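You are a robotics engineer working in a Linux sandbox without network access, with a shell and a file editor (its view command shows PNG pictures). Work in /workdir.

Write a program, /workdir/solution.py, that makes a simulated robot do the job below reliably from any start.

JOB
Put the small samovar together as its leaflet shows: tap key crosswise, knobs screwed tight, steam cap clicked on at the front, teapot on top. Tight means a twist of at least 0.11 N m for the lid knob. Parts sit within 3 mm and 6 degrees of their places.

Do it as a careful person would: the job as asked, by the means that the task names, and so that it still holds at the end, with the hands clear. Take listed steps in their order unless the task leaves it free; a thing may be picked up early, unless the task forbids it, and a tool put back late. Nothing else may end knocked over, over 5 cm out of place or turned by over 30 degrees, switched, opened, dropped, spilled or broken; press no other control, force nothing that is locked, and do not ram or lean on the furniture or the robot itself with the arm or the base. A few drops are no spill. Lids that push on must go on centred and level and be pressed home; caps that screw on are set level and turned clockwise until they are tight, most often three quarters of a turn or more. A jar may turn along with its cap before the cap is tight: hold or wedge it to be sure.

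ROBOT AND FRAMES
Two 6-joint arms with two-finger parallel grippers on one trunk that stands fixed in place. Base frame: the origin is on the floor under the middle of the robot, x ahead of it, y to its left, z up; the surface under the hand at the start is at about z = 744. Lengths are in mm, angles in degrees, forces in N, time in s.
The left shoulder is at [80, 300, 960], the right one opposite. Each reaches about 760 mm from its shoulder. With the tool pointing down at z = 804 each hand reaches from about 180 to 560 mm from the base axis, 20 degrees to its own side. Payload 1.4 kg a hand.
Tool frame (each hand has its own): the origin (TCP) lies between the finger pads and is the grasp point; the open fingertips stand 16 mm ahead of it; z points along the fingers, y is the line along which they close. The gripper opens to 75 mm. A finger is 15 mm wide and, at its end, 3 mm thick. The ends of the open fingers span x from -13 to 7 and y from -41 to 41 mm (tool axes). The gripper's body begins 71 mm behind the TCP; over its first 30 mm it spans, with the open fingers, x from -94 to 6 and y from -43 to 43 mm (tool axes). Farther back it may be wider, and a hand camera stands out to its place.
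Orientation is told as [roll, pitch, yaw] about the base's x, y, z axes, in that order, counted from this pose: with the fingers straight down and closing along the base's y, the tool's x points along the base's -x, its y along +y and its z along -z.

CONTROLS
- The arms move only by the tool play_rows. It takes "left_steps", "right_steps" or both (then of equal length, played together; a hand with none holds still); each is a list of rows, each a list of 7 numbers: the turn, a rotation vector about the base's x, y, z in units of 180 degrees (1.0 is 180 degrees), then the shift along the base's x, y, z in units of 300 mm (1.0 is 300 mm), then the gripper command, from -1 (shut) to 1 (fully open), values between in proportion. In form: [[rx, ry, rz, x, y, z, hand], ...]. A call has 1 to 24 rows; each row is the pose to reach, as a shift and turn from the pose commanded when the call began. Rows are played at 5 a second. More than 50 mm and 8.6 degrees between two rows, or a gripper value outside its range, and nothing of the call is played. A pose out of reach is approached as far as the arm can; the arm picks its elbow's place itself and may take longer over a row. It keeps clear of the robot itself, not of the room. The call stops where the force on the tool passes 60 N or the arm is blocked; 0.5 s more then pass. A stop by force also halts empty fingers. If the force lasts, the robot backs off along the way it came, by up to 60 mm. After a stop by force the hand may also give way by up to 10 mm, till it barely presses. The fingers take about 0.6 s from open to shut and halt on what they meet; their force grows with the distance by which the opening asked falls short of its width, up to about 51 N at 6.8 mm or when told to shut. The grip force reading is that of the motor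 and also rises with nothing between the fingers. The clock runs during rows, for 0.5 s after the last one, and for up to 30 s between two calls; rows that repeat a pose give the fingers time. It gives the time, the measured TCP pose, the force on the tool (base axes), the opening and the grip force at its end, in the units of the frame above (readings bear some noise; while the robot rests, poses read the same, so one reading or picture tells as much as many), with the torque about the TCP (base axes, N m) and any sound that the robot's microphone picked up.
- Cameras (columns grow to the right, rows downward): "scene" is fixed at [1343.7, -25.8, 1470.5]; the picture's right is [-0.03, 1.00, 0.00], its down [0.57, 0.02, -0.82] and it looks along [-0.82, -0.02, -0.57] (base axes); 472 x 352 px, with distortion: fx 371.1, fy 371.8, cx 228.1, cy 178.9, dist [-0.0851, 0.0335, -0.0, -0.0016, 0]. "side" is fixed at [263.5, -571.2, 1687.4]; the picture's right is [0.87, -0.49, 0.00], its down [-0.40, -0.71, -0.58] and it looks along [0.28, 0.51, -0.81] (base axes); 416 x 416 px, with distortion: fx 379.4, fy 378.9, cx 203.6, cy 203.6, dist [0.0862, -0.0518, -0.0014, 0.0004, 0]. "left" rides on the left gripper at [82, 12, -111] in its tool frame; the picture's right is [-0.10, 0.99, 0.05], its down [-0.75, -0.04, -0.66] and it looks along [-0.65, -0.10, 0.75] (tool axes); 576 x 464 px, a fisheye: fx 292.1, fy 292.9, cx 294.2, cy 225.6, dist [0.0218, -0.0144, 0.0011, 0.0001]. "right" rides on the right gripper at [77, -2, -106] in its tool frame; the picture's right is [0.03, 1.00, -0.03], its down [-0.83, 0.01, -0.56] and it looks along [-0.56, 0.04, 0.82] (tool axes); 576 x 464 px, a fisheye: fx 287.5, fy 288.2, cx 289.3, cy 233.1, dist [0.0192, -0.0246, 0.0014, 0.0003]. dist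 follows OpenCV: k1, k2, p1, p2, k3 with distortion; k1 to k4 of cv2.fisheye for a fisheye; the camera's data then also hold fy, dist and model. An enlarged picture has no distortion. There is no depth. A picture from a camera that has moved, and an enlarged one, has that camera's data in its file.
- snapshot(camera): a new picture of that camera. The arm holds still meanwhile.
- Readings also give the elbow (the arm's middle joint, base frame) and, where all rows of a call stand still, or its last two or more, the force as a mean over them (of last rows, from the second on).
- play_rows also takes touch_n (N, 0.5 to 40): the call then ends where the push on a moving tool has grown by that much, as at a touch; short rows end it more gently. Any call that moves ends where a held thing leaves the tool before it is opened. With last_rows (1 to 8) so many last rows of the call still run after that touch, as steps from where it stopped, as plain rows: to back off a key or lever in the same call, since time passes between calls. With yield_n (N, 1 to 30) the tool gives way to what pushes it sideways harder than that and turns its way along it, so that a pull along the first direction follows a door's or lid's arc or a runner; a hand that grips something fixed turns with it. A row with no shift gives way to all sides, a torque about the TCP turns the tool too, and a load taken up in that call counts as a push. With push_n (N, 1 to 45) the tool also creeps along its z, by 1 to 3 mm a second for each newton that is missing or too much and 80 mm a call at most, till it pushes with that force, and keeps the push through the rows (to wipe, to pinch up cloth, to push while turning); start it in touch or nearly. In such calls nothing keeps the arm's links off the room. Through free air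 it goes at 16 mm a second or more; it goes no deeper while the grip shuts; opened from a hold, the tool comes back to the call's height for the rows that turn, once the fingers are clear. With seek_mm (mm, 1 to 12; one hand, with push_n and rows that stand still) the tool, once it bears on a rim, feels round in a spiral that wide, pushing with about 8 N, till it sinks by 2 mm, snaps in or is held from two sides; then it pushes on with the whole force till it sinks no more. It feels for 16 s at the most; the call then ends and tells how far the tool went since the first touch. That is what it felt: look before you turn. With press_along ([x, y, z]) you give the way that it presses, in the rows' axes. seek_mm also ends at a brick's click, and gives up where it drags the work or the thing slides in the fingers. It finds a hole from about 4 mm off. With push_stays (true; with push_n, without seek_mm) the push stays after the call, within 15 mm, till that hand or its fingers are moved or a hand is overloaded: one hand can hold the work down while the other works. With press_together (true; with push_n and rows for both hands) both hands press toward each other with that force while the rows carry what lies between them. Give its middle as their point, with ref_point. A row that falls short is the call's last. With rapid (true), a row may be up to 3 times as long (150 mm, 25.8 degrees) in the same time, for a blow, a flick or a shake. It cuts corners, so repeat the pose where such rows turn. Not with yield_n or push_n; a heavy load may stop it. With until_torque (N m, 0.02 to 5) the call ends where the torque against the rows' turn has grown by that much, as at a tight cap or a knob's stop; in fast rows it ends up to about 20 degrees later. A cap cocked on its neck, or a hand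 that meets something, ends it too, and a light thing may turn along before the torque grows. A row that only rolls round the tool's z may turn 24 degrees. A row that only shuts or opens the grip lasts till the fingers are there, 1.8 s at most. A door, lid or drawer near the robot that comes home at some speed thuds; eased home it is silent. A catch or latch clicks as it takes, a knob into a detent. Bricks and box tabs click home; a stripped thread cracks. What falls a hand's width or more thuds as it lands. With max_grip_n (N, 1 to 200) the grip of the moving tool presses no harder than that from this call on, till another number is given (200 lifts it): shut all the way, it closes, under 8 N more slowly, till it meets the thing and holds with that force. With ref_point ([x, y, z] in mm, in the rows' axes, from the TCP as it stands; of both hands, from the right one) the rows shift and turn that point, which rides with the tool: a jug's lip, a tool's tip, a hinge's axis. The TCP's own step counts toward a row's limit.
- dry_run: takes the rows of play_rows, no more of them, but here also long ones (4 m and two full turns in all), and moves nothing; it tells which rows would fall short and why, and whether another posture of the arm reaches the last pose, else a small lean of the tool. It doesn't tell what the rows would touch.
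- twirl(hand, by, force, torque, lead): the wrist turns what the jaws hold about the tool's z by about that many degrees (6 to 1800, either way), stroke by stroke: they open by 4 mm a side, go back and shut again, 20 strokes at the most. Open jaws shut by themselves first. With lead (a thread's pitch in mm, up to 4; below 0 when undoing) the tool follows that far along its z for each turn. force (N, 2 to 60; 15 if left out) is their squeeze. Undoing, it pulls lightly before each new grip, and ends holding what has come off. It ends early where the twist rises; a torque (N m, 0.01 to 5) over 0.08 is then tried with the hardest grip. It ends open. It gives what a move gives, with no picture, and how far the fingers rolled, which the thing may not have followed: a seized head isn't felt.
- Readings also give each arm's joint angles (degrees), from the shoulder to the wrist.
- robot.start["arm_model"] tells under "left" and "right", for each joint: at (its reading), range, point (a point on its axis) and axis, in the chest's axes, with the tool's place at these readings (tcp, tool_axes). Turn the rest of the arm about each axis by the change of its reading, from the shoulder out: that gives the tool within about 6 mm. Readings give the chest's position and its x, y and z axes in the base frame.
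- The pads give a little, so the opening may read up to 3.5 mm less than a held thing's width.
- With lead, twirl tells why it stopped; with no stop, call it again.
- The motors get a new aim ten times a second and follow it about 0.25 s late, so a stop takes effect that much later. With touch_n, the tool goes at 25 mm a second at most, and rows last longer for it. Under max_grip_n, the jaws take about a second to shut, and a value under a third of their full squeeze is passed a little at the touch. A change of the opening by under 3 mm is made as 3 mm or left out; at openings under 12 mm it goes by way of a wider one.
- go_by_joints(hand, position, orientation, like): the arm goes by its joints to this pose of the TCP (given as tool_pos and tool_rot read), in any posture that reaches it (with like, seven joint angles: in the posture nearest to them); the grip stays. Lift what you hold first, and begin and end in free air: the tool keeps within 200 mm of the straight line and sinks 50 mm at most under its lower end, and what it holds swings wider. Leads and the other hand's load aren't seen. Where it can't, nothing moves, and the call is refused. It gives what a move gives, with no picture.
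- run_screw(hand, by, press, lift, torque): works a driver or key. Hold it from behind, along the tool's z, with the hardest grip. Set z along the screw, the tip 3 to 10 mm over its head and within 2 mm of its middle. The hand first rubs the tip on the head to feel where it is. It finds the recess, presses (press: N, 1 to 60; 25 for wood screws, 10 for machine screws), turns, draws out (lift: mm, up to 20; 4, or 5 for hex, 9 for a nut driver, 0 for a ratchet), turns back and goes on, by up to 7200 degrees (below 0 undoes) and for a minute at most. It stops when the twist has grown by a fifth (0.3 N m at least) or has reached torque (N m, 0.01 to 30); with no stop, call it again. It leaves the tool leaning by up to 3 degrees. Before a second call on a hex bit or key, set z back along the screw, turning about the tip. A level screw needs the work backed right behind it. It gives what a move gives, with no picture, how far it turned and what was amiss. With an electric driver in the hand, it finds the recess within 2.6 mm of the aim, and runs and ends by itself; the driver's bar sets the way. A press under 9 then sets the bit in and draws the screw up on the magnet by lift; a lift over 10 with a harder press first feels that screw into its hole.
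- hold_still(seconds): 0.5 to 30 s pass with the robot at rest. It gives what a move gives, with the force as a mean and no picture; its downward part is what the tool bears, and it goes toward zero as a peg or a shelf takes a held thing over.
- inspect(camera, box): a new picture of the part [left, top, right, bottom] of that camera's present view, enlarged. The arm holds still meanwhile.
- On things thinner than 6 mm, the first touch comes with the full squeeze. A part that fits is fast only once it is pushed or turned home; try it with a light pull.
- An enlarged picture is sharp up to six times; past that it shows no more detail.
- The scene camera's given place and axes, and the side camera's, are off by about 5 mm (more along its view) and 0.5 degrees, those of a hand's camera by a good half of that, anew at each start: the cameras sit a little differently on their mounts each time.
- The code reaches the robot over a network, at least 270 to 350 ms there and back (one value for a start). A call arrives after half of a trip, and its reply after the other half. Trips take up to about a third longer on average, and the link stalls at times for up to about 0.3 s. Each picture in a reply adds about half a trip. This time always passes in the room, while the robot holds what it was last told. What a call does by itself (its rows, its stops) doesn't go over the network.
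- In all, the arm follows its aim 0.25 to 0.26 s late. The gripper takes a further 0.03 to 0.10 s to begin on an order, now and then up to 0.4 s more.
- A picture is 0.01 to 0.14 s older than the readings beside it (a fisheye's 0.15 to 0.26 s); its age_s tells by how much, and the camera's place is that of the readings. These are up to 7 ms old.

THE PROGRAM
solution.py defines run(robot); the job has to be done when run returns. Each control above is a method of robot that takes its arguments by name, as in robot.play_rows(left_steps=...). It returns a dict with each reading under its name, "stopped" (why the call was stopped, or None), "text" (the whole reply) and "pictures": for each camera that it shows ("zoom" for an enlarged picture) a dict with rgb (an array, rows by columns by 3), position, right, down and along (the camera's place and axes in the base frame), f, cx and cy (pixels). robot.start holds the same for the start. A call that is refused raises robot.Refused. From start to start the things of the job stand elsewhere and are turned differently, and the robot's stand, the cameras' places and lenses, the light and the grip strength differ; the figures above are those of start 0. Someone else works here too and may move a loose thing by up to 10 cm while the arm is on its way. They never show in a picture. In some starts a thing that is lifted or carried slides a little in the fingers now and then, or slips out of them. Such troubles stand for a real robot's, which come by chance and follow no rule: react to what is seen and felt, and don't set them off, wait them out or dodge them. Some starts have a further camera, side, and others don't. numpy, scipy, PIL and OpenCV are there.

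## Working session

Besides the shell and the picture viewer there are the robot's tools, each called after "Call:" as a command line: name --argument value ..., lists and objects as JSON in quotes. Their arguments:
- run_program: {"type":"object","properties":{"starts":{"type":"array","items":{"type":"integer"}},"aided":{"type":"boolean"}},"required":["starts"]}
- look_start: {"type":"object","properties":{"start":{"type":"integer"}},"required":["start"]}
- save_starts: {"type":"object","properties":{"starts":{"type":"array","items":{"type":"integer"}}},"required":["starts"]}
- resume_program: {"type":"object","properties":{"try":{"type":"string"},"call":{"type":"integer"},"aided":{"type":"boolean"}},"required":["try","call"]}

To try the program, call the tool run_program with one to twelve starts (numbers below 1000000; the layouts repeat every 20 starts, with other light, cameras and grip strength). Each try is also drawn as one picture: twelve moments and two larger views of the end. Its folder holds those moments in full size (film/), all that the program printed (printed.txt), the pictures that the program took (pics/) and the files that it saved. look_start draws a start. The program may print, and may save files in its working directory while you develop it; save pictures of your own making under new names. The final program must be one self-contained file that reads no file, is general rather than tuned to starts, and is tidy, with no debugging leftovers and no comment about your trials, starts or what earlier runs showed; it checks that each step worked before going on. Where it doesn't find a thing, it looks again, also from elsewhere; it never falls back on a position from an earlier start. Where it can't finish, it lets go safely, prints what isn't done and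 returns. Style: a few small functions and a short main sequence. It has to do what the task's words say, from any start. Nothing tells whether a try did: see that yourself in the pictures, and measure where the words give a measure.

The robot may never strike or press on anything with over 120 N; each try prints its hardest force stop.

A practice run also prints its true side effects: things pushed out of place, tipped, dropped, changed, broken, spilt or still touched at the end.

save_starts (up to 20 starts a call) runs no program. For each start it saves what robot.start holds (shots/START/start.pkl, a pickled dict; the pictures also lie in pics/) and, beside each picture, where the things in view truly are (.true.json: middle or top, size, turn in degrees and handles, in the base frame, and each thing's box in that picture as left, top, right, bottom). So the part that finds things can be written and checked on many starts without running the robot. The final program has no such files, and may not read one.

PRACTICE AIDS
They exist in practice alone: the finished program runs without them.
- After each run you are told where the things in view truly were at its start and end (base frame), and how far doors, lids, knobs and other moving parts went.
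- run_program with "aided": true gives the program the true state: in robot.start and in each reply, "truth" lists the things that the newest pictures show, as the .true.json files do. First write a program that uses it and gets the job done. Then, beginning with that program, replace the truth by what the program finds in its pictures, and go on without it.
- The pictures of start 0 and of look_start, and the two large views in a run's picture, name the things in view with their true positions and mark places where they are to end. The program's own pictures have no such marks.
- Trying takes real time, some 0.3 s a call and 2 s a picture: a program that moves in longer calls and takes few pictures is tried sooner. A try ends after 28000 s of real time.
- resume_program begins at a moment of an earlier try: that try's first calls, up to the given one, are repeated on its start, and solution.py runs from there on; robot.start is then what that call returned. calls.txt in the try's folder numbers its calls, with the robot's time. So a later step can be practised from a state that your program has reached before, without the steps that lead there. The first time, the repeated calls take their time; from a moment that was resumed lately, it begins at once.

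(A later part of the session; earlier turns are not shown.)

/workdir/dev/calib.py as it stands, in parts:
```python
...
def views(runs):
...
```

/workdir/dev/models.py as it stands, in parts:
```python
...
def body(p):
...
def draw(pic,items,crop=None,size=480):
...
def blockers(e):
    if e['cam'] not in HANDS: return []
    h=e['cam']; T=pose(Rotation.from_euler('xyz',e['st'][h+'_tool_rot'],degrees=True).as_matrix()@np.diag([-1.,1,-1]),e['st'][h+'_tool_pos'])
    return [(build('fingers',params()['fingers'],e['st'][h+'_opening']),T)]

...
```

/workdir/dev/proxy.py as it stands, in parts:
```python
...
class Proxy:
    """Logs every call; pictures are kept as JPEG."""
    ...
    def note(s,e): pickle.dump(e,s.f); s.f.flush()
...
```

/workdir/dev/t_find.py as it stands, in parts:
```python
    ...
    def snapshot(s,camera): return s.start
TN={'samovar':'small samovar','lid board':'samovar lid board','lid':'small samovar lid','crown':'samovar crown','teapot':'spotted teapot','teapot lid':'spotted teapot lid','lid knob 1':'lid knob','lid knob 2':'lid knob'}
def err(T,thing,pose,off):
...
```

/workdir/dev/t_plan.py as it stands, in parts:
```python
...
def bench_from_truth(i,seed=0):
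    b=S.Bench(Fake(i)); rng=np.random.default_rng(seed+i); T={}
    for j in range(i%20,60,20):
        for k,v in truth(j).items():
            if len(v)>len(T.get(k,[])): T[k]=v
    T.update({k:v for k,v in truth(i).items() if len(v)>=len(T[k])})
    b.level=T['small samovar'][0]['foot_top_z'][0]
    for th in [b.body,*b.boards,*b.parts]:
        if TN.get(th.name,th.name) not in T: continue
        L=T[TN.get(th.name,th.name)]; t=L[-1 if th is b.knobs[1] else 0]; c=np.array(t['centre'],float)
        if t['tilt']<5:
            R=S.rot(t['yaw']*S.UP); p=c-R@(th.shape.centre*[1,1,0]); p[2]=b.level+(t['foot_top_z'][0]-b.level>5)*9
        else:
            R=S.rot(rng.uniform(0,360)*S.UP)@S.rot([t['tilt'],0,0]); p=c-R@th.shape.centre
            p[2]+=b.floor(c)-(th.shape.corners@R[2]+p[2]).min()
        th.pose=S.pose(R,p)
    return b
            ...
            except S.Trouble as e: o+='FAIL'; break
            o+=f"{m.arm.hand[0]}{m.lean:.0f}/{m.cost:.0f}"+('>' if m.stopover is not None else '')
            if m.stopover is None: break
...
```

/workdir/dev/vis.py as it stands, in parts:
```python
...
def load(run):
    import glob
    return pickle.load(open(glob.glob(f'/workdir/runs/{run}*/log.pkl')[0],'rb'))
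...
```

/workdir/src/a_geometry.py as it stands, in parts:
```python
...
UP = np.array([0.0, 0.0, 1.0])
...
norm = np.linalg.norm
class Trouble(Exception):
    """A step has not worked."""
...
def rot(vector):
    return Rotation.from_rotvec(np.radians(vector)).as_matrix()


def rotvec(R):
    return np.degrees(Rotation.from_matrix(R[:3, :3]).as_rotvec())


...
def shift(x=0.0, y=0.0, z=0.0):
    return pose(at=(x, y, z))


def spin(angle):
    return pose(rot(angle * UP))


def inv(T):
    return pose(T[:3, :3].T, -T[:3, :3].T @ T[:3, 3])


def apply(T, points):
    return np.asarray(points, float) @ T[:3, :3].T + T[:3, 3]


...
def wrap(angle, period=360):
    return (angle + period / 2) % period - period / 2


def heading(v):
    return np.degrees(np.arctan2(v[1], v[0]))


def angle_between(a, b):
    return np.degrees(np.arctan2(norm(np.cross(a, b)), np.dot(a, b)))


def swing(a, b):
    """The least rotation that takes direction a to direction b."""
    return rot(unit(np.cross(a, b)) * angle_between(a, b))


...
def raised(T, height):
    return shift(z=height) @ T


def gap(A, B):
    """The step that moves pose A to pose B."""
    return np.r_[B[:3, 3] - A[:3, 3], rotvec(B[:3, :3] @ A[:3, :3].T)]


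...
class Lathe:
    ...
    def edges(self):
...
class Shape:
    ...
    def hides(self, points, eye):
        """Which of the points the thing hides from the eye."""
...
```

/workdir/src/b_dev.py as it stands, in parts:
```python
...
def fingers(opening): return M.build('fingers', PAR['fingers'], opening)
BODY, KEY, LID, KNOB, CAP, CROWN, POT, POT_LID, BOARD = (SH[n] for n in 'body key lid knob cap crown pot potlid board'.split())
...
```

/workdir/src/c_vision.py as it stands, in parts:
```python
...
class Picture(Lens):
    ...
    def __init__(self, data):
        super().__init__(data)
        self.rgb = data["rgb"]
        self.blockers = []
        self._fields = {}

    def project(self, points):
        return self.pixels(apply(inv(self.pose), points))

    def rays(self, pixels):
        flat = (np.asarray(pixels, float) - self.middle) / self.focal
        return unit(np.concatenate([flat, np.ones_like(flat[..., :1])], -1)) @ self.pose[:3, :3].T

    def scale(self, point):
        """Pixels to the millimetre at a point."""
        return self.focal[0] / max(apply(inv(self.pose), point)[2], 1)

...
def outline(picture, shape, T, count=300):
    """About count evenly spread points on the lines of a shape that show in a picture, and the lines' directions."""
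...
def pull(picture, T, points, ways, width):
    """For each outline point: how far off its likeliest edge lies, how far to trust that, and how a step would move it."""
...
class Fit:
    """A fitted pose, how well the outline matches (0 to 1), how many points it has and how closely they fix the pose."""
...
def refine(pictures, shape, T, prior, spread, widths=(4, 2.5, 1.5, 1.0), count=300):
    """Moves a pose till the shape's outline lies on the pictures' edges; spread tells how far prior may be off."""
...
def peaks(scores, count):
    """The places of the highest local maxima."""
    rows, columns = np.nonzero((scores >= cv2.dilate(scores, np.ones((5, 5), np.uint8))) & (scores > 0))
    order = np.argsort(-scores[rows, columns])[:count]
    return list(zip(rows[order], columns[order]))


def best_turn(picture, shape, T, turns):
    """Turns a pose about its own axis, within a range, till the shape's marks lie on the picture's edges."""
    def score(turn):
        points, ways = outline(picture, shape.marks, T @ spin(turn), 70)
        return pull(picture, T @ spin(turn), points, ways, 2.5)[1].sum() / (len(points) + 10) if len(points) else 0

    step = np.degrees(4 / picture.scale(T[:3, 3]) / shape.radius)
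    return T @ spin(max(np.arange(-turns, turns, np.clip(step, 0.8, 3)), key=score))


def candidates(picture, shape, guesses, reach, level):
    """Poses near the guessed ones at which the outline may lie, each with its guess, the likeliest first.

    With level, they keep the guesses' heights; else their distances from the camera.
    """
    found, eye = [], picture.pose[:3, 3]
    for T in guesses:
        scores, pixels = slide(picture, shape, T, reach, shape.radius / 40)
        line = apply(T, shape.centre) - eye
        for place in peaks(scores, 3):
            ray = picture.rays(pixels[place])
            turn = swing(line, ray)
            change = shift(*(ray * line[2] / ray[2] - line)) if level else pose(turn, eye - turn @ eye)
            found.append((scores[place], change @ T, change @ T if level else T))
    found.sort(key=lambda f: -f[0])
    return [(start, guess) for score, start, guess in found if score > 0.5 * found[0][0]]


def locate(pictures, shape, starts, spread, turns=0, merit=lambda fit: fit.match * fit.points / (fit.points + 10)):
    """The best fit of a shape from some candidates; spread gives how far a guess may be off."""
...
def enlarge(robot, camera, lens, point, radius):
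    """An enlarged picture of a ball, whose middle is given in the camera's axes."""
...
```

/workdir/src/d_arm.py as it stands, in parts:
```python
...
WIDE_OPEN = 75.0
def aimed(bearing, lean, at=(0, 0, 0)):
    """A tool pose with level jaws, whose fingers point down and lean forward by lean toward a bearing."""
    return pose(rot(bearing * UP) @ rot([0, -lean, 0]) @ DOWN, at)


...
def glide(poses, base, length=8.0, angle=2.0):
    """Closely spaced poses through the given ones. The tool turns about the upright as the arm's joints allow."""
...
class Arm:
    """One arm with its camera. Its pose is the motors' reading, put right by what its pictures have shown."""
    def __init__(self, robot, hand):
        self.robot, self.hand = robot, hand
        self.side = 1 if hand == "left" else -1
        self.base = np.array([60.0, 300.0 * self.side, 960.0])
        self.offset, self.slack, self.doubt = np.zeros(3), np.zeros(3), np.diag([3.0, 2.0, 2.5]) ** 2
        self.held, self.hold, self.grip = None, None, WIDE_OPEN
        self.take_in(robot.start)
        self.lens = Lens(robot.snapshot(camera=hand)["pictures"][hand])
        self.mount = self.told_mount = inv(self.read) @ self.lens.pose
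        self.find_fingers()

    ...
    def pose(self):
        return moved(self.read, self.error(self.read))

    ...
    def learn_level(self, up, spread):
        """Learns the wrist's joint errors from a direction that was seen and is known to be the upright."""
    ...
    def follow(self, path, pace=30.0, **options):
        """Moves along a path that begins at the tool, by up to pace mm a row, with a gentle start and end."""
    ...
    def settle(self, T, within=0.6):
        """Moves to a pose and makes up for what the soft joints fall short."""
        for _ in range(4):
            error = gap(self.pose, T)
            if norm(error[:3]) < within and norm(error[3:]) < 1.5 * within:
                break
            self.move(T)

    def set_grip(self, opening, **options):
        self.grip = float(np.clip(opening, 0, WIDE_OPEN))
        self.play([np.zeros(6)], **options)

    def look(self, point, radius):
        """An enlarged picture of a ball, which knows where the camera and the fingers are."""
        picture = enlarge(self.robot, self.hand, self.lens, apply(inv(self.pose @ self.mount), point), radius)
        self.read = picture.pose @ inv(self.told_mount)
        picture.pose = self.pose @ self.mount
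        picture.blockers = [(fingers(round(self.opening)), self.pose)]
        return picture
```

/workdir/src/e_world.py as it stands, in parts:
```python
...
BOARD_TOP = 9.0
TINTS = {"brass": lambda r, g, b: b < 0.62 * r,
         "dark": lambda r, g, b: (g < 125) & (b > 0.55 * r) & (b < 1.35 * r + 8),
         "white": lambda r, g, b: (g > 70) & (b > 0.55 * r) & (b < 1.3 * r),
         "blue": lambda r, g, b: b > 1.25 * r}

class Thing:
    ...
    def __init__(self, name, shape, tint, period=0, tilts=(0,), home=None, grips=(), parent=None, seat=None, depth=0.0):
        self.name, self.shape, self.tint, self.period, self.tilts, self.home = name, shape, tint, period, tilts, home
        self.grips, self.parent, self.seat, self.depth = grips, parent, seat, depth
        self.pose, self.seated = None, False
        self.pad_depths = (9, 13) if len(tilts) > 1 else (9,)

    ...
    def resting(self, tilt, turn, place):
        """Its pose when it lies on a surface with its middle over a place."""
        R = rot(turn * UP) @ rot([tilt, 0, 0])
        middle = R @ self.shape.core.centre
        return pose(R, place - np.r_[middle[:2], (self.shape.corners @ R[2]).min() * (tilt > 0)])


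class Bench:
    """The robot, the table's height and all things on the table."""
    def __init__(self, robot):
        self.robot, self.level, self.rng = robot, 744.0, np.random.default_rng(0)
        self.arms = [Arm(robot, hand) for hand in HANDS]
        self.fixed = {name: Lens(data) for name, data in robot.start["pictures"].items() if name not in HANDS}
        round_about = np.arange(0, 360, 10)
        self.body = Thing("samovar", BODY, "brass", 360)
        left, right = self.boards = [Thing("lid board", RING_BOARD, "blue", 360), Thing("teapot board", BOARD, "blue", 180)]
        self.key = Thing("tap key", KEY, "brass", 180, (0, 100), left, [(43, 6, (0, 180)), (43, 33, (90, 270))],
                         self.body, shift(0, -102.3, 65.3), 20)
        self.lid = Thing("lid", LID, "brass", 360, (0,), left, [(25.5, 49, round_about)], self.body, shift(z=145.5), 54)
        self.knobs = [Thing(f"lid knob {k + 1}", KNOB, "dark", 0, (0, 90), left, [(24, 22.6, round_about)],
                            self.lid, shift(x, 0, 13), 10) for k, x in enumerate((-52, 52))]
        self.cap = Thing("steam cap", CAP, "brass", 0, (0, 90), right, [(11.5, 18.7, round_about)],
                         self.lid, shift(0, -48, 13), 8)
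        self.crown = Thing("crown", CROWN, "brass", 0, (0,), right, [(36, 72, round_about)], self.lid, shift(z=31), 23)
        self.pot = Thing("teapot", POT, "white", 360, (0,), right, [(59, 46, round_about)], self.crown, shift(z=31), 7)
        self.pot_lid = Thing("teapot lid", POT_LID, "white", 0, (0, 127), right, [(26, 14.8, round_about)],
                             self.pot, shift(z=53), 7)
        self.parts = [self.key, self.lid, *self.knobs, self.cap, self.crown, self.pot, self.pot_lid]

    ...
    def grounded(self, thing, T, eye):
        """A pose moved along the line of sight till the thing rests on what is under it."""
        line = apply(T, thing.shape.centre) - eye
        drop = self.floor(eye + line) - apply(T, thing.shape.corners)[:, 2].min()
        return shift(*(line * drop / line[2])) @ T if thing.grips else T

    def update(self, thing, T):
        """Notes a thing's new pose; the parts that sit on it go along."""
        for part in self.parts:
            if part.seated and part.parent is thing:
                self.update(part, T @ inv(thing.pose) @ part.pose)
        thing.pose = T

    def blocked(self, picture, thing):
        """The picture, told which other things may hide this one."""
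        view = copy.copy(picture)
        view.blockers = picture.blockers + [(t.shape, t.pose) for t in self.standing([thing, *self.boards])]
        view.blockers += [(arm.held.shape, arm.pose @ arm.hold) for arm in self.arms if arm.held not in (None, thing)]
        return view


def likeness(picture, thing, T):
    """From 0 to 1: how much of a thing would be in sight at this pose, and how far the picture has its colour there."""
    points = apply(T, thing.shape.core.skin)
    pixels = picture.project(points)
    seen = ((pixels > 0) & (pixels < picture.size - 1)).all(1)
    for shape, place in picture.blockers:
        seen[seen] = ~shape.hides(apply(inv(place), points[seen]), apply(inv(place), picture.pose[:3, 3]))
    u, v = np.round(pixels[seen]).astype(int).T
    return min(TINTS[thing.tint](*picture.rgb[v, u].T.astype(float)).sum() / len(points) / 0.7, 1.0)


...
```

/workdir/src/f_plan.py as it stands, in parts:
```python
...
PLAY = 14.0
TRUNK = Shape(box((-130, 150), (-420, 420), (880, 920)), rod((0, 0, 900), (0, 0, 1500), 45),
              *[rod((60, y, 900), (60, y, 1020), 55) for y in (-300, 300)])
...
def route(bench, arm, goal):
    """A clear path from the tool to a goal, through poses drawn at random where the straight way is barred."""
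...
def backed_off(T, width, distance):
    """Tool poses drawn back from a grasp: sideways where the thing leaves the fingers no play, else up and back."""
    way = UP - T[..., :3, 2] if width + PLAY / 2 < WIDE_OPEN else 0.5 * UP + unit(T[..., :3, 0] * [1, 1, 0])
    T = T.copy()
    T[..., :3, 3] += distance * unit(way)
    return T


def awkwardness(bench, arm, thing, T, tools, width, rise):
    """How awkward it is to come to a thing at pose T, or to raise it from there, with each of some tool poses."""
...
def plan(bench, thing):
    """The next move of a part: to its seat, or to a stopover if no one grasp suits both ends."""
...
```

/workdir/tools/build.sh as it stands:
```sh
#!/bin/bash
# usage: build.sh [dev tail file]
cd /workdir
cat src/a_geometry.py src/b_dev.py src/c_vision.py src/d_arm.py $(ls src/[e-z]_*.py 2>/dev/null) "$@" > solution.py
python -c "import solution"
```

```bash
cd /workdir && python - <<'E'
p='/workdir/src/e_world.py'; s=open(p).read()
i=s.index('def likeness(')
open('/tmp/old_search.py','w').write(s[i:])
s=s[:i].rstrip()+'\n'
s=s.replace('''         "blue": lambda r, g, b: b > 1.25 * r}''','''         "blue": lambda r, g, b: (b > 1.1 * r + 8) & (b > g)}''')
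s=s.replace('''        self.pose, self.seated = None, False
''','''        self.pose, self.seated, self.sure, self.not_at = None, False, False, []
''')
open(p,'w').write(s)
p='/workdir/src/c_vision.py'; s=open(p).read()
old=s[s.index('def best_turn('):s.index('def candidates(')]
new='''def best_turn(picture, shape, T, turns):
    """Turns a pose about its own axis, within a range, till the shape's marks lie on the picture's edges."""
    def score(turn):
        points, ways = outline(picture, shape.marks, T @ spin(turn), 70)
        return pull(picture, T @ spin(turn), points, ways, 2.5)[1].sum() / (len(points) + 10) if len(points) else 0

    def matched_length(U):
        points, ways = outline(picture, shape.marks, U, 3000)
        return (pull(picture, U, points, ways, 1.0)[1] - 0.2).sum() if len(points) else 0

    step = np.clip(np.degrees(4 / picture.scale(T[:3, 3]) / shape.radius), 0.8, 3)
    angles = np.arange(-turns, turns, step)
    tops = [T @ spin(angles[k]) for _, k in peaks(np.array([[score(a) for a in angles]], np.float32), 6)]
    return max([refine([picture], shape, U, U, [2, 2, 2, 1, 1, 2], (2, 1.2)).pose for U in tops] or [T], key=matched_length)


'''
s=s.replace(old,new)
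open(p,'w').write(s)
E
cat > src/g_sight.py <<'E'


# ---------------------------------------------------------------- finding things

FAIR, GOOD = 0.25, 0.42


def in_sight(picture, points):
    """The pixels of some points, and which of the points the picture shows."""
    pixels = picture.project(points)
    seen = ((pixels > 0) & (pixels < picture.size - 1)).all(1)
    for shape, place in picture.blockers:
        seen[seen] = ~shape.hides(apply(inv(place), points[seen]), apply(inv(place), picture.pose[:3, 3]))
    return np.round(pixels).astype(int), seen


def tinted(picture, thing, pixels):
    return TINTS[thing.tint](*picture.rgb[pixels[:, 1], pixels[:, 0]].T.astype(float))


def likeness(picture, thing, T):
    """From 0 to 1: how much of a thing would be in sight at this pose, and how far the picture has its colour there."""
    if any(norm(apply(T, thing.shape.centre) - place) < 15 for place in thing.not_at):
        return 0.0
    pixels, seen = in_sight(picture, apply(T, thing.shape.core.skin))
    return min(tinted(picture, thing, pixels[seen]).sum() / len(seen) / 0.7, 1.0)


def resting_spread(T, height=0.8):
    """How far the pose of a thing that rests on the table may be from one that was guessed."""
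    return [30, 30, height, 1.5, 1.5, 30] if T[2, 2] > 0.99 else [30, 30, max(height, 2.5), 10, 10, 20]


def search(bench, picture, thing, middle, reach, height=0.8):
    """The best fit of a thing that rests, in any of its ways, within reach of a point of the table."""
    picture, shape = bench.blocked(picture, thing), thing.shape
    cell = max(0.14 * norm(picture.pose[:3, 3] - middle), shape.radius)
    count = int(np.ceil(2 * reach / cell))
    steps = (np.arange(count) - (count - 1) / 2) * 2 * reach / count
    places = [np.r_[middle[:2] + [x, y], bench.level + BOARD_TOP * bool(thing.grips)] for x in steps for y in steps]
    best = Fit(np.eye(4))
    for tilt in thing.tilts:
        period = 360 if tilt else 0 if shape.marks else thing.period
        guesses = [thing.resting(tilt, turn, place) for place in places for turn in np.arange(0, period or 1, 15)]
        starts = []
        for T, _ in candidates(picture, shape.core, guesses, 1.2 * reach / count, level=True)[:200]:
            if len(starts) < 8 and likeness(picture, thing, T) > 0.5:
                starts.append(2 * [bench.grounded(thing, T, picture.pose[:3, 3])])
        fit = locate([picture], shape, starts, lambda T: resting_spread(T, height), 180,
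                     lambda f: f.match * likeness(picture, thing, f.pose))
        fit.match *= likeness(picture, thing, fit.pose)
        best = max(best, fit, key=lambda f: f.match)
    return best


def view_of(bench, camera, point, radius):
    """An enlarged picture from a fixed camera."""
    lens = bench.fixed[camera]
    picture = enlarge(bench.robot, camera, lens, apply(inv(lens.pose), point), radius)
    picture.blockers = [(TRUNK, np.eye(4))]
    return picture


def find_samovar(bench):
    """Finds the samovar, and with it the table's height."""
    fits, middle = [], np.array([460.0, -50.0, bench.level + 60])
    for camera in bench.fixed:
        rough = search(bench, view_of(bench, camera, middle, 360), bench.body, middle, 270, 12)
        if rough.match > 0.1:
            place = apply(rough.pose, BODY.core.centre)
            fits.append(search(bench, view_of(bench, camera, place, 150), bench.body, place, 50, 12))
    best = max(fits, key=lambda f: f.match, default=Fit(np.eye(4)))
    if best.match < FAIR:
        raise Trouble("the samovar is not to be seen")
    bench.body.pose, bench.level = upright(best.pose, BODY), best.pose[2, 3]


def find_board(bench, board, side):
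    """Finds the blue board on one side of the samovar by its colour, then by its edges."""
    middle = np.r_[bench.body.pose[:2, 3] + [0, 300 * side], bench.level + BOARD_TOP]
    steps = np.arange(-260, 261, 4.0)
    grid = middle + np.array([(x, y, 0) for y in steps for x in steps])
    votes, pictures = np.zeros(len(grid), np.float32), []
    for camera in bench.fixed:
        pictures.append(bench.blocked(view_of(bench, camera, middle, 300), board))
        pixels, seen = in_sight(pictures[-1], grid)
        votes[seen] += tinted(pictures[-1], board, pixels[seen]) - 0.25
    found = []
    for turn in range(-180, 0, 3):
        inside = (abs(apply(spin(-turn), grid - middle)[:, :2]) < [102, 135]).all(1)
        scores = cv2.filter2D(votes.reshape(len(steps), -1), -1, np.float32(inside).reshape(len(steps), -1),
                              borderType=cv2.BORDER_CONSTANT)
        found.append((scores.max(), turn, scores.argmax()))
    _, turn, k = max(found)
    T = pose(rot(turn * UP), grid[k] - BOARD_TOP * UP)
    board.pose = refine(pictures[:1], board.shape, T, T, [5, 5, 0.5, 0.2, 0.2, 2], (3, 2, 1.5, 1)).pose


def upright(T, shape):
    """A pose stood upright about the shape's middle."""
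    middle = apply(T, shape.centre)
    return shift(*middle) @ pose(swing(T[:3, 2], UP)) @ shift(*-middle) @ T


def fit_near(picture, thing, guesses, reach, spread, turns):
    """The best fit of a thing within reach of any guessed pose, nearer or farther included."""
    line = apply(guesses[0], thing.shape.centre) - picture.pose[:3, 3]
    count = int(0.7 * reach / (0.05 * norm(line)))
    guesses = [shift(*(0.05 * k * line)) @ T for T in guesses for k in range(-count, count + 1)]
    starts = candidates(picture, thing.shape.core if turns > 30 else thing.shape, guesses, reach, level=False)
    return locate([picture], thing.shape, starts[:6], lambda _: spread, turns)


def see(bench, arm, thing, reach=8.0, turns=0, detail=None):
    """Looks at a standing thing with a hand's camera, and puts the hand's pose right by it.

    reach and turns tell how far it may be from where it is thought to be; detail is a ball to enlarge as well.
    """
    shape, standing = thing.shape, thing.pose[2, 2] > 0.98
    pictures = [bench.blocked(arm.look(thing.centre, 0.9 * shape.radius + reach), thing)]
    twists = (0,) if standing or not turns else (0, -14, 14, 166, 180, 194)
    guesses = [shift(*thing.centre) @ spin(twist) @ shift(*-thing.centre) @ thing.pose for twist in twists]
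    spread = np.r_[np.full(3, reach), 3, 3, 5] if standing else np.r_[np.full(3, reach), 3 + np.full(3, min(turns, 7))]
    fit = fit_near(pictures[0], thing, guesses, reach, spread, turns * standing)
    if fit.match < FAIR:
        return fit
    if detail:
        pictures.append(bench.blocked(arm.look(apply(fit.pose @ inv(thing.pose), detail[0]), detail[1]), thing))
        fit = refine(pictures, shape, fit.pose, fit.pose, spread, (3, 2, 1.5, 1.0), 400)
    if standing:
        before = arm.pose
        doubt = np.linalg.inv(fit.information + np.diag(1 / spread ** 2))[3:5, 3:5]
        arm.learn_level(fit.pose[:3, 2], 6 * doubt + 0.15 * np.eye(2))
        for picture in pictures:
            picture.move(arm.pose @ inv(before))
        T = arm.pose @ inv(before) @ fit.pose
        fit = refine(pictures, shape, T, upright(T, shape), [reach, reach, reach, 0.3, 0.3, 5], (1.5, 1.0), 400)
    step = thing.centre - apply(fit.pose, shape.centre)
    if norm(arm.offset + step) > 40:
        step[:2] = 0
    arm.offset = arm.offset + step
    bench.update(thing, shift(*step) @ fit.pose)
    return fit


def see_held(bench, arm, reach=3.0):
    """Looks at the thing in a hand and notes how it sits between the fingers."""
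    thing, tool = arm.held, arm.pose
    picture = bench.blocked(arm.look(apply(tool @ arm.hold, thing.shape.centre), 0.9 * thing.shape.radius + reach + 4), thing)
    axes = np.kron(np.eye(2), tool[:3, :3])
    spread = axes @ np.diag([reach, 1.5, reach, 2, 4 + reach / 2, 2]) ** 2 @ axes.T
    pivots = (0, -10, 10) if reach > 5 else (0,)
    fit = fit_near(picture, thing, [tool @ pose(rot([0, a, 0])) @ arm.hold for a in pivots], reach, spread, 0)
    if fit.match > FAIR:
        arm.hold = inv(arm.pose) @ fit.pose
    return fit


def find(bench, thing, first=()):
    """Finds a loose part with the fixed cameras: on its board, else anywhere near the samovar."""
    best, base = Fit(np.eye(4)), bench.body.pose[:3, 3]
    places = [*first, thing.home.pose[:3, 3]]
    for place, camera in itertools.product(places, bench.fixed):
        if (camera, *place) not in bench.views:
            bench.views[(camera, *place)] = view_of(bench, camera, place, 200)
        best = max(best, search(bench, bench.views[(camera, *place)], thing, place, 175), key=lambda f: f.match)
        if best.match > GOOD:
            break
    thing.pose, thing.sure = best.pose if best.match > FAIR else None, best.match > GOOD
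    return best


def survey(bench):
    """Finds everything on the table, the large things first."""
    find_samovar(bench)
    for board, side in zip(bench.boards, (1, -1)):
        find_board(bench, board, side)
    for thing in sorted(bench.parts, key=lambda t: -t.shape.radius):
        find(bench, thing)
E
python - <<'E'
p='/workdir/src/c_vision.py'; s=open(p).read()
s=s.replace('''    def rays(self, pixels):''','''    def move(self, change):
        """Moves the camera, and with it the hand and its load, which come first and last among the blockers."""
        self.pose = change @ self.pose
        self.blockers = [(shape, change @ T if k < self.riders else T) for k, (shape, T) in enumerate(self.blockers)]

    def rays(self, pixels):''').replace('''        self.blockers = []
''','''        self.blockers, self.riders = [], 0
''').replace(''', and with it the hand and its load, which come first and last among the blockers."""''',''', and with it the first blockers, which ride on its hand."""''')
open(p,'w').write(s)
p='/workdir/src/e_world.py'; s=open(p).read()
old=s[s.index('        view = copy.copy(picture)'):]
new='''        view = copy.copy(picture)
        view.blockers = picture.blockers + [(a.held.shape, a.pose @ a.hold) for a in self.arms if a.held not in (None, thing)]
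        view.riders = len(view.blockers)
        view.blockers += [(t.shape, t.pose) for t in self.standing([thing, *self.boards])]
        return view
'''
s=s.replace(old,new).replace('''        round_about = np''','''        self.views = {}
        round_about = np''')
open(p,'w').write(s)
E
cat > src/h_steps.py <<'E'


# ---------------------------------------------------------------- handling

def parking(arm):
    return aimed(65 * arm.side, 25, [230, 630 * arm.side, 1060])


def make_way(arm):
    """Takes an arm from its starting pose up and out of the cameras' view."""
    up = aimed(heading(arm.pose[:3, 3] - arm.base), 25, [*arm.pose[:2, 3], 1060])
    arm.follow(glide([arm.pose, up, aimed(30 * arm.side, 25, [370, 480 * arm.side, 1060]), parking(arm)], arm.base), 45)


def travel(bench, arm, goal):
    """Takes a hand to a goal by a clear way."""
    stop = arm.follow(route(bench, arm, goal), 40)
    if stop:
        raise Trouble(f"the {arm.hand} arm was stopped on its way ({stop})")


def park(bench, arm):
    if norm(gap(arm.pose, parking(arm))[:3]) > 60:
        travel(bench, arm, parking(arm))


def get_bearings(bench, arm):
    """Learns an arm's errors from a look at the samovar, before it goes near anything."""
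    base = bench.body.pose[:3, 3]
    for turn in (25, -20):
        bearing = heading(base - arm.base) + turn
        travel(bench, arm, aimed(bearing, 35, base + rot(bearing * UP) @ [-120, 0, 290]))
        if see(bench, arm, bench.body, 45, 180).match > FAIR:
            arm.knows_errors = True


def pick(bench, thing):
    """Takes a part up for its next move, and gives that move."""
    move = plan(bench, thing)
    for reach in (35, 20, 20):
        arm = move.arm
        park(bench, bench.arms[arm is bench.arms[0]])
        if not arm.knows_errors:
            get_bearings(bench, arm)
        arm.set_grip(move.width + PLAY)
        vantage = backed_off(thing.pose @ move.grasp, move.width, 55)
        travel(bench, arm, raised(vantage, 15))
        if see(bench, arm, thing, reach, 180).match < FAIR:
            raise Trouble("it is not where it was")
        move = plan(bench, thing)
        change = gap(vantage, backed_off(thing.pose @ move.grasp, move.width, 55))
        if move.arm is arm and norm(change[3:]) < 25 and abs(move.width + PLAY - arm.grip) < 12:
            break
    arm.set_grip(move.width + PLAY)
    tool = thing.pose @ move.grasp
    travel(bench, arm, backed_off(tool, move.width, 22))
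    for _ in range(3):
        if see(bench, arm, thing).match < FAIR:
            raise Trouble("it is not to be seen from close by")
        near = backed_off(tool, move.width, 22)
        if norm(gap(arm.pose, near)[:3]) < 2.5:
            break
        arm.settle(near)
    stop = arm.move(tool, touch_n=15)
    arm.settle(tool, 1.0)
    hold = inv(arm.pose) @ thing.pose
    arm.set_grip(0, max_grip_n=thing.squeeze)
    if abs(arm.opening + 1.5 - move.width) > 3.5:
        raise Trouble("the fingers have missed it")
    arm.held, arm.hold = thing, hold
    arm.move(raised(arm.pose, 30))
    see_held(bench, arm, 6)
    return move


def placing(bench, arm, goal, width, rise):
    """The pose, of all that look like a goal, in which the held thing is easiest to set down."""
    thing = arm.held
    goals = np.array([goal @ spin(turn) for turn in range(0, 360, thing.period or 5)])
    return goals[awkwardness(bench, arm, thing, goal, goals @ inv(arm.hold), width, rise).argmin()]


def release(bench, arm, width):
    """Lets go of the held thing and draws the hand back."""
    thing = arm.held
    thing.pose, arm.held = arm.pose @ arm.hold, None
    arm.set_grip(width + PLAY)
    arm.move(backed_off(arm.pose, width, 30))


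def set_down(bench, move):
    """Sets the held thing down at its stopover."""
    arm = move.arm
    goal = placing(bench, arm, move.stopover, move.width, 30)
    travel(bench, arm, raised(goal, 25) @ inv(arm.hold))
    see_held(bench, arm, 6)
    arm.settle(raised(goal, 12) @ inv(arm.hold), 1.0)
    arm.move(raised(goal, -6) @ inv(arm.hold), touch_n=6)
    release(bench, arm, move.width)


def line_up(bench, move):
    """Brings the held part just over its seat. Gives its turn against the seat."""
    arm, thing = move.arm, move.arm.held
    turn = inv(thing.goal) @ placing(bench, arm, thing.goal, move.width, thing.depth + 25)

    def over(height):
        return raised(thing.goal @ turn, thing.depth + height) @ inv(arm.hold)

    travel(bench, arm, over(30))
    for reach, height in ((25, 12), (8, 4), (5, 4), (5, 4), (5, 4)):
        seen = see_held(bench, arm, min(reach, 8)), see(bench, arm, thing.parent, reach, 10, (thing.goal[:3, 3] + thing.depth * UP, 35))
        if min(fit.match for fit in seen) < FAIR:
            raise Trouble("it is not to be seen over its seat")
        if reach == 5 and norm(gap(arm.pose, over(height))[:2]) < 0.7:
            break
        arm.settle(over(height), 0.5)
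    return turn


def fit_part(bench, thing):
    """Takes a part to its seat."""
    for _ in range(4):
        move = pick(bench, thing)
        if move.stopover is None:
            break
        set_down(bench, move)
    arm, turn = move.arm, line_up(bench, move)
    arm.move(raised(thing.goal @ turn, -4) @ inv(arm.hold), touch_n=8)
    see_held(bench, arm)
    see(bench, arm, thing.parent)
    release(bench, arm, move.width)
    thing.seated = True
E
python - <<'E'
p='/workdir/src/e_world.py'; s=open(p).read()
s=s.replace('''        self.pad_depths =''','''        self.squeeze = 30.0
        self.pad_depths =''')
open(p,'w').write(s)
p='/workdir/src/d_arm.py'; s=open(p).read()
s=s.replace('''        self.held, self.hold, self.grip = None, None, WIDE_OPEN
''','''        self.held, self.hold, self.grip, self.knows_errors = None, None, WIDE_OPEN, False
''')
open(p,'w').write(s)
E
cat > dev/rig.py <<'E'


# ================================================================ development rig
import os, pickle, time, traceback
from proxy import Proxy
np.set_printoptions(precision=1, suppress=True, linewidth=200)
cv2.setNumThreads(1)
TN={'samovar':'small samovar','lid board':'samovar lid board','lid':'small samovar lid','crown':'samovar crown','teapot':'spotted teapot','teapot lid':'spotted teapot lid','lid knob 1':'lid knob','lid knob 2':'lid knob'}
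class Rig: pass
RIG=Rig(); RIG.last=None; RIG.depth=0
def log(*a):
    with open('trace.txt','a') as f: print('%3d'%RIG.robot.n,'  '*RIG.depth,*a,file=f)
def fmt(v): return '['+' '.join('%.1f'%x for x in v)+']'
def true_of(thing,T):
    L=[t for t in (RIG.robot.truth or []) if t['name']==TN.get(thing.name,thing.name)]
    c=apply(T,thing.shape.centre)
    return min(L,key=lambda t:norm(t['centre']-c)) if L else None
def err(thing,T):
    t=true_of(thing,T)
    if t is None: return ''
    return 'err%s yaw%.0f tilt%.0f/%.0f'%(fmt(apply(T,thing.shape.centre)-t['centre']),wrap(heading(T[:,0])-t['yaw'],thing.period) if thing.period else 0,angle_between(T[:3,2],UP),t['tilt'])
def wrapped(name,after):
    f=globals()[name]
    def g(*a,**k):
        RIG.depth+=1
        try: r=f(*a,**k)
        finally: RIG.depth-=1
        after(r,*a,**k); return r
    globals()[name]=g
def save_fit(tag,name,fit):
    if RIG.last is None: return
    pics,shape,T=RIG.last; os.makedirs('fits',exist_ok=True)
    im=np.hstack([cv2.resize(M.draw(p,[(shape,T)],size=480),(480,480)) for p in pics]).copy()
    cv2.putText(im,'%d %s %s %.2f'%(RIG.robot.n,tag,name,fit.match),(4,16),0,.55,(255,255,0),2)
    cv2.imwrite('fits/%03d_%s_%s.jpg'%(RIG.robot.n,tag,name.replace(' ','')),im[...,::-1])
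def _refine(r,pics,shape,*a,**k): RIG.last=([copy.copy(p) for p in pics],shape,r.pose)
wrapped('refine',_refine)
def _see(r,bench,arm,thing,*a,**k):
    log('see',arm.hand[0],thing.name,'%.2f/%d'%(r.match,r.points),'off',fmt(arm.offset),'slack',fmt(arm.slack),err(thing,thing.pose)); save_fit('see',thing.name,r)
    RIG.robot.note(dict(call='see',n=RIG.robot.n,thing=thing.name,hand=arm.hand,match=r.match,rel=inv(RIG.last[0][0].pose)@RIG.last[2],tool=arm.pose,read=arm.read,mount=arm.mount,pose=thing.pose))
wrapped('see',_see)
def _held(r,bench,arm,*a,**k):
    t=arm.held; T=arm.pose@arm.hold; h=arm.hold
    log('held',t.name,'%.2f/%d'%(r.match,r.points),'hold',fmt(apply(h,t.shape.centre)),'axis',fmt(100*h[:3,2]),'to goal',fmt(np.r_[apply(inv(t.goal),T[:3,3]),rotvec(swing(UP,T[:3,2]))[:2],wrap(heading(T[:,0])-heading(t.goal[:,0]),t.period) if t.period else 0])); save_fit('held',t.name,r)
    RIG.robot.note(dict(call='held',n=RIG.robot.n,thing=t.name,hand=arm.hand,match=r.match,rel=inv(RIG.last[0][0].pose)@RIG.last[2],tool=arm.pose,read=arm.read,mount=arm.mount,pose=T))
wrapped('see_held',_held)
wrapped('find',lambda r,b,t,*a,**k:log('find',t.name,'%.2f'%r.match,err(t,r.pose)))
wrapped('find_samovar',lambda r,b:log('samovar',err(b.body,b.body.pose),'level %.1f'%b.level))
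wrapped('find_board',lambda r,b,t,s:log(t.name,err(t,t.pose)))
wrapped('plan',lambda m,b,t:log('plan',t.name,m.arm.hand,'lean',m.lean,'w',m.width,'cost %.1f'%m.cost,'stopover'*(m.stopover is not None)))
_play=Arm.play
def play(s,steps,**o):
    r=_play(s,steps,**o); R=s.reply; h=s.hand
    extra=[l for l in R['text'].split('\n') if l and not l.startswith(('time_s','left','right','chest'))]
    log('play',h[0],len(steps),fmt(steps[-1]),o or '','g%.0f'%s.grip,'-> open %.1f'%s.opening,'F',fmt(R[h+'_force']),'Mz %.2f'%R[h+'_moment'][2],*extra); return r
Arm.play=play
ARM_KEYS='offset slack doubt mount told_mount hold grip knows_errors'.split()
def checkpoint(b,tag,**extra):
    d=dict(n=RIG.robot.n,level=b.level,start=RIG.start,things={t.name:{k:getattr(t,k) for k in('pose','seated','sure')} for t in(b.body,*b.boards,*b.parts)},
           arms=[{**{k:getattr(a,k) for k in ARM_KEYS},'held':a.held and a.held.name} for a in b.arms],extra=extra)
    pickle.dump(d,open('cp_%03d.pkl'%RIG.robot.n,'wb')); log('=== checkpoint',tag)
def begin(robot,resume=None):
    RIG.robot=robot=Proxy(robot); RIG.start={'pictures':robot.start['pictures']} if not resume else None
    if not resume: return Bench(robot),None
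    d=pickle.load(open(resume,'rb')); RIG.start=d['start']; robot.n=d['n']
    now=robot.hold_still(seconds=0.5); robot.start={**now,**d['start']}
    Arm.find_fingers=lambda s:None
    b=Bench(robot); b.level=d['level']; N={t.name:t for t in(b.body,*b.boards,*b.parts)}
    for n,v in d['things'].items(): N[n].__dict__.update(v)
    for a,v in zip(b.arms,d['arms']): a.__dict__.update(v); a.held=N.get(v['held'])
    return b,d['extra']
E
cat > dev/r1.py <<'E'
def run(robot):
    b,_=begin(robot)
    for a in b.arms: make_way(a)
    survey(b); checkpoint(b,'survey')
    for t in (b.key,b.lid):
        try: fit_part(b,t)
        except Trouble as e: print(t.name,e); return
        checkpoint(b,t.name)
E
tools/build.sh dev/rig.py dev/r1.py
```

```text
(no output)
```

Call:
run_program --starts '[7]' --aided true

```text
start 7: the program ran to its end; ended at 142 s after 107 calls; force stops 0; side effects: none; picture: runs/011_start7/film.png
truly, at the start (base frame, mm): small samovar middle [367.0, -39.0, 843.0], turned -79.0 degrees; tap key middle [324.0, 175.0, 781.0], turned 24.0 degrees; small samovar lid middle [478.0, 247.0, 768.0], turned -15.0 degrees; samovar crown middle [479.0, -227.0, 771.0], turned -111.0 degrees; spotted teapot middle [355.0, -268.0, 782.0], turned -103.0 degrees; spotted teapot lid middle [498.0, -299.0, 767.0], turned -90.0 degrees; lid knob middle [329.0, 312.0, 764.0], turned -44.0 degrees; lid knob middle [308.0, 262.0, 770.0], turned 151.0 degrees; steam cap middle [317.0, -190.0, 762.0], turned 83.0 degrees; teapot board middle [389.0, -263.0, 749.0], turned -89.0 degrees; orange t-shirt middle [453.0, -548.0, 775.0], its own corners (two of the hem, then the upper outer ends) [[460.0, -627.0, 745.0], [450.0, -556.0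, 744.0], [551.0, -497.0, 744.0], [378.0, -605.0, 744.0]], the middle of its top edge [474.0, -464.0, 748.0], 21% lying open; samovar leaflet middle [728.0, -192.0, 876.0], turned -102.0 degrees; samovar lid board middle [393.0, 258.0, 758.0], turned -89.0 degrees
truly, at the end (base frame, mm): small samovar middle [367.0, -39.0, 843.0], turned -79.0 degrees; tap key middle [299.0, -52.0, 838.0], turned -78.0 degrees; small samovar lid middle [399.0, -33.0, 904.0], turned -79.0 degrees; samovar crown middle [479.0, -227.0, 771.0], turned -111.0 degrees; spotted teapot middle [355.0, -268.0, 782.0], turned -103.0 degrees; spotted teapot lid middle [498.0, -299.0, 767.0], turned -90.0 degrees; lid knob middle [331.0, 314.0, 763.0], turned 45.0 degrees; lid knob middle [308.0, 262.0, 770.0], turned 151.0 degrees; steam cap middle [317.0, -190.0, 762.0], turned 83.0 degrees; teapot board middle [389.0, -263.0, 749.0], turned -89.0 degrees; orange t-shirt middle [453.0, -548.0, 775.0], its own corners (two of the hem, then the upper outer ends) [[460.0, -627.0, 745.0], [450.0, -556.0, 744.0], [551.0, -497.0, 744.0], [378.0, -605.0, 744.0]], the middle of its top edge [474.0, -464.0, 748.0], 21% lying open; samovar lid board middle [393.0, 258.0, 758.0], turned -89.0 degrees; samovar leaflet middle [728.0, -192.0, 876.0], turned -102.0 degrees
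```

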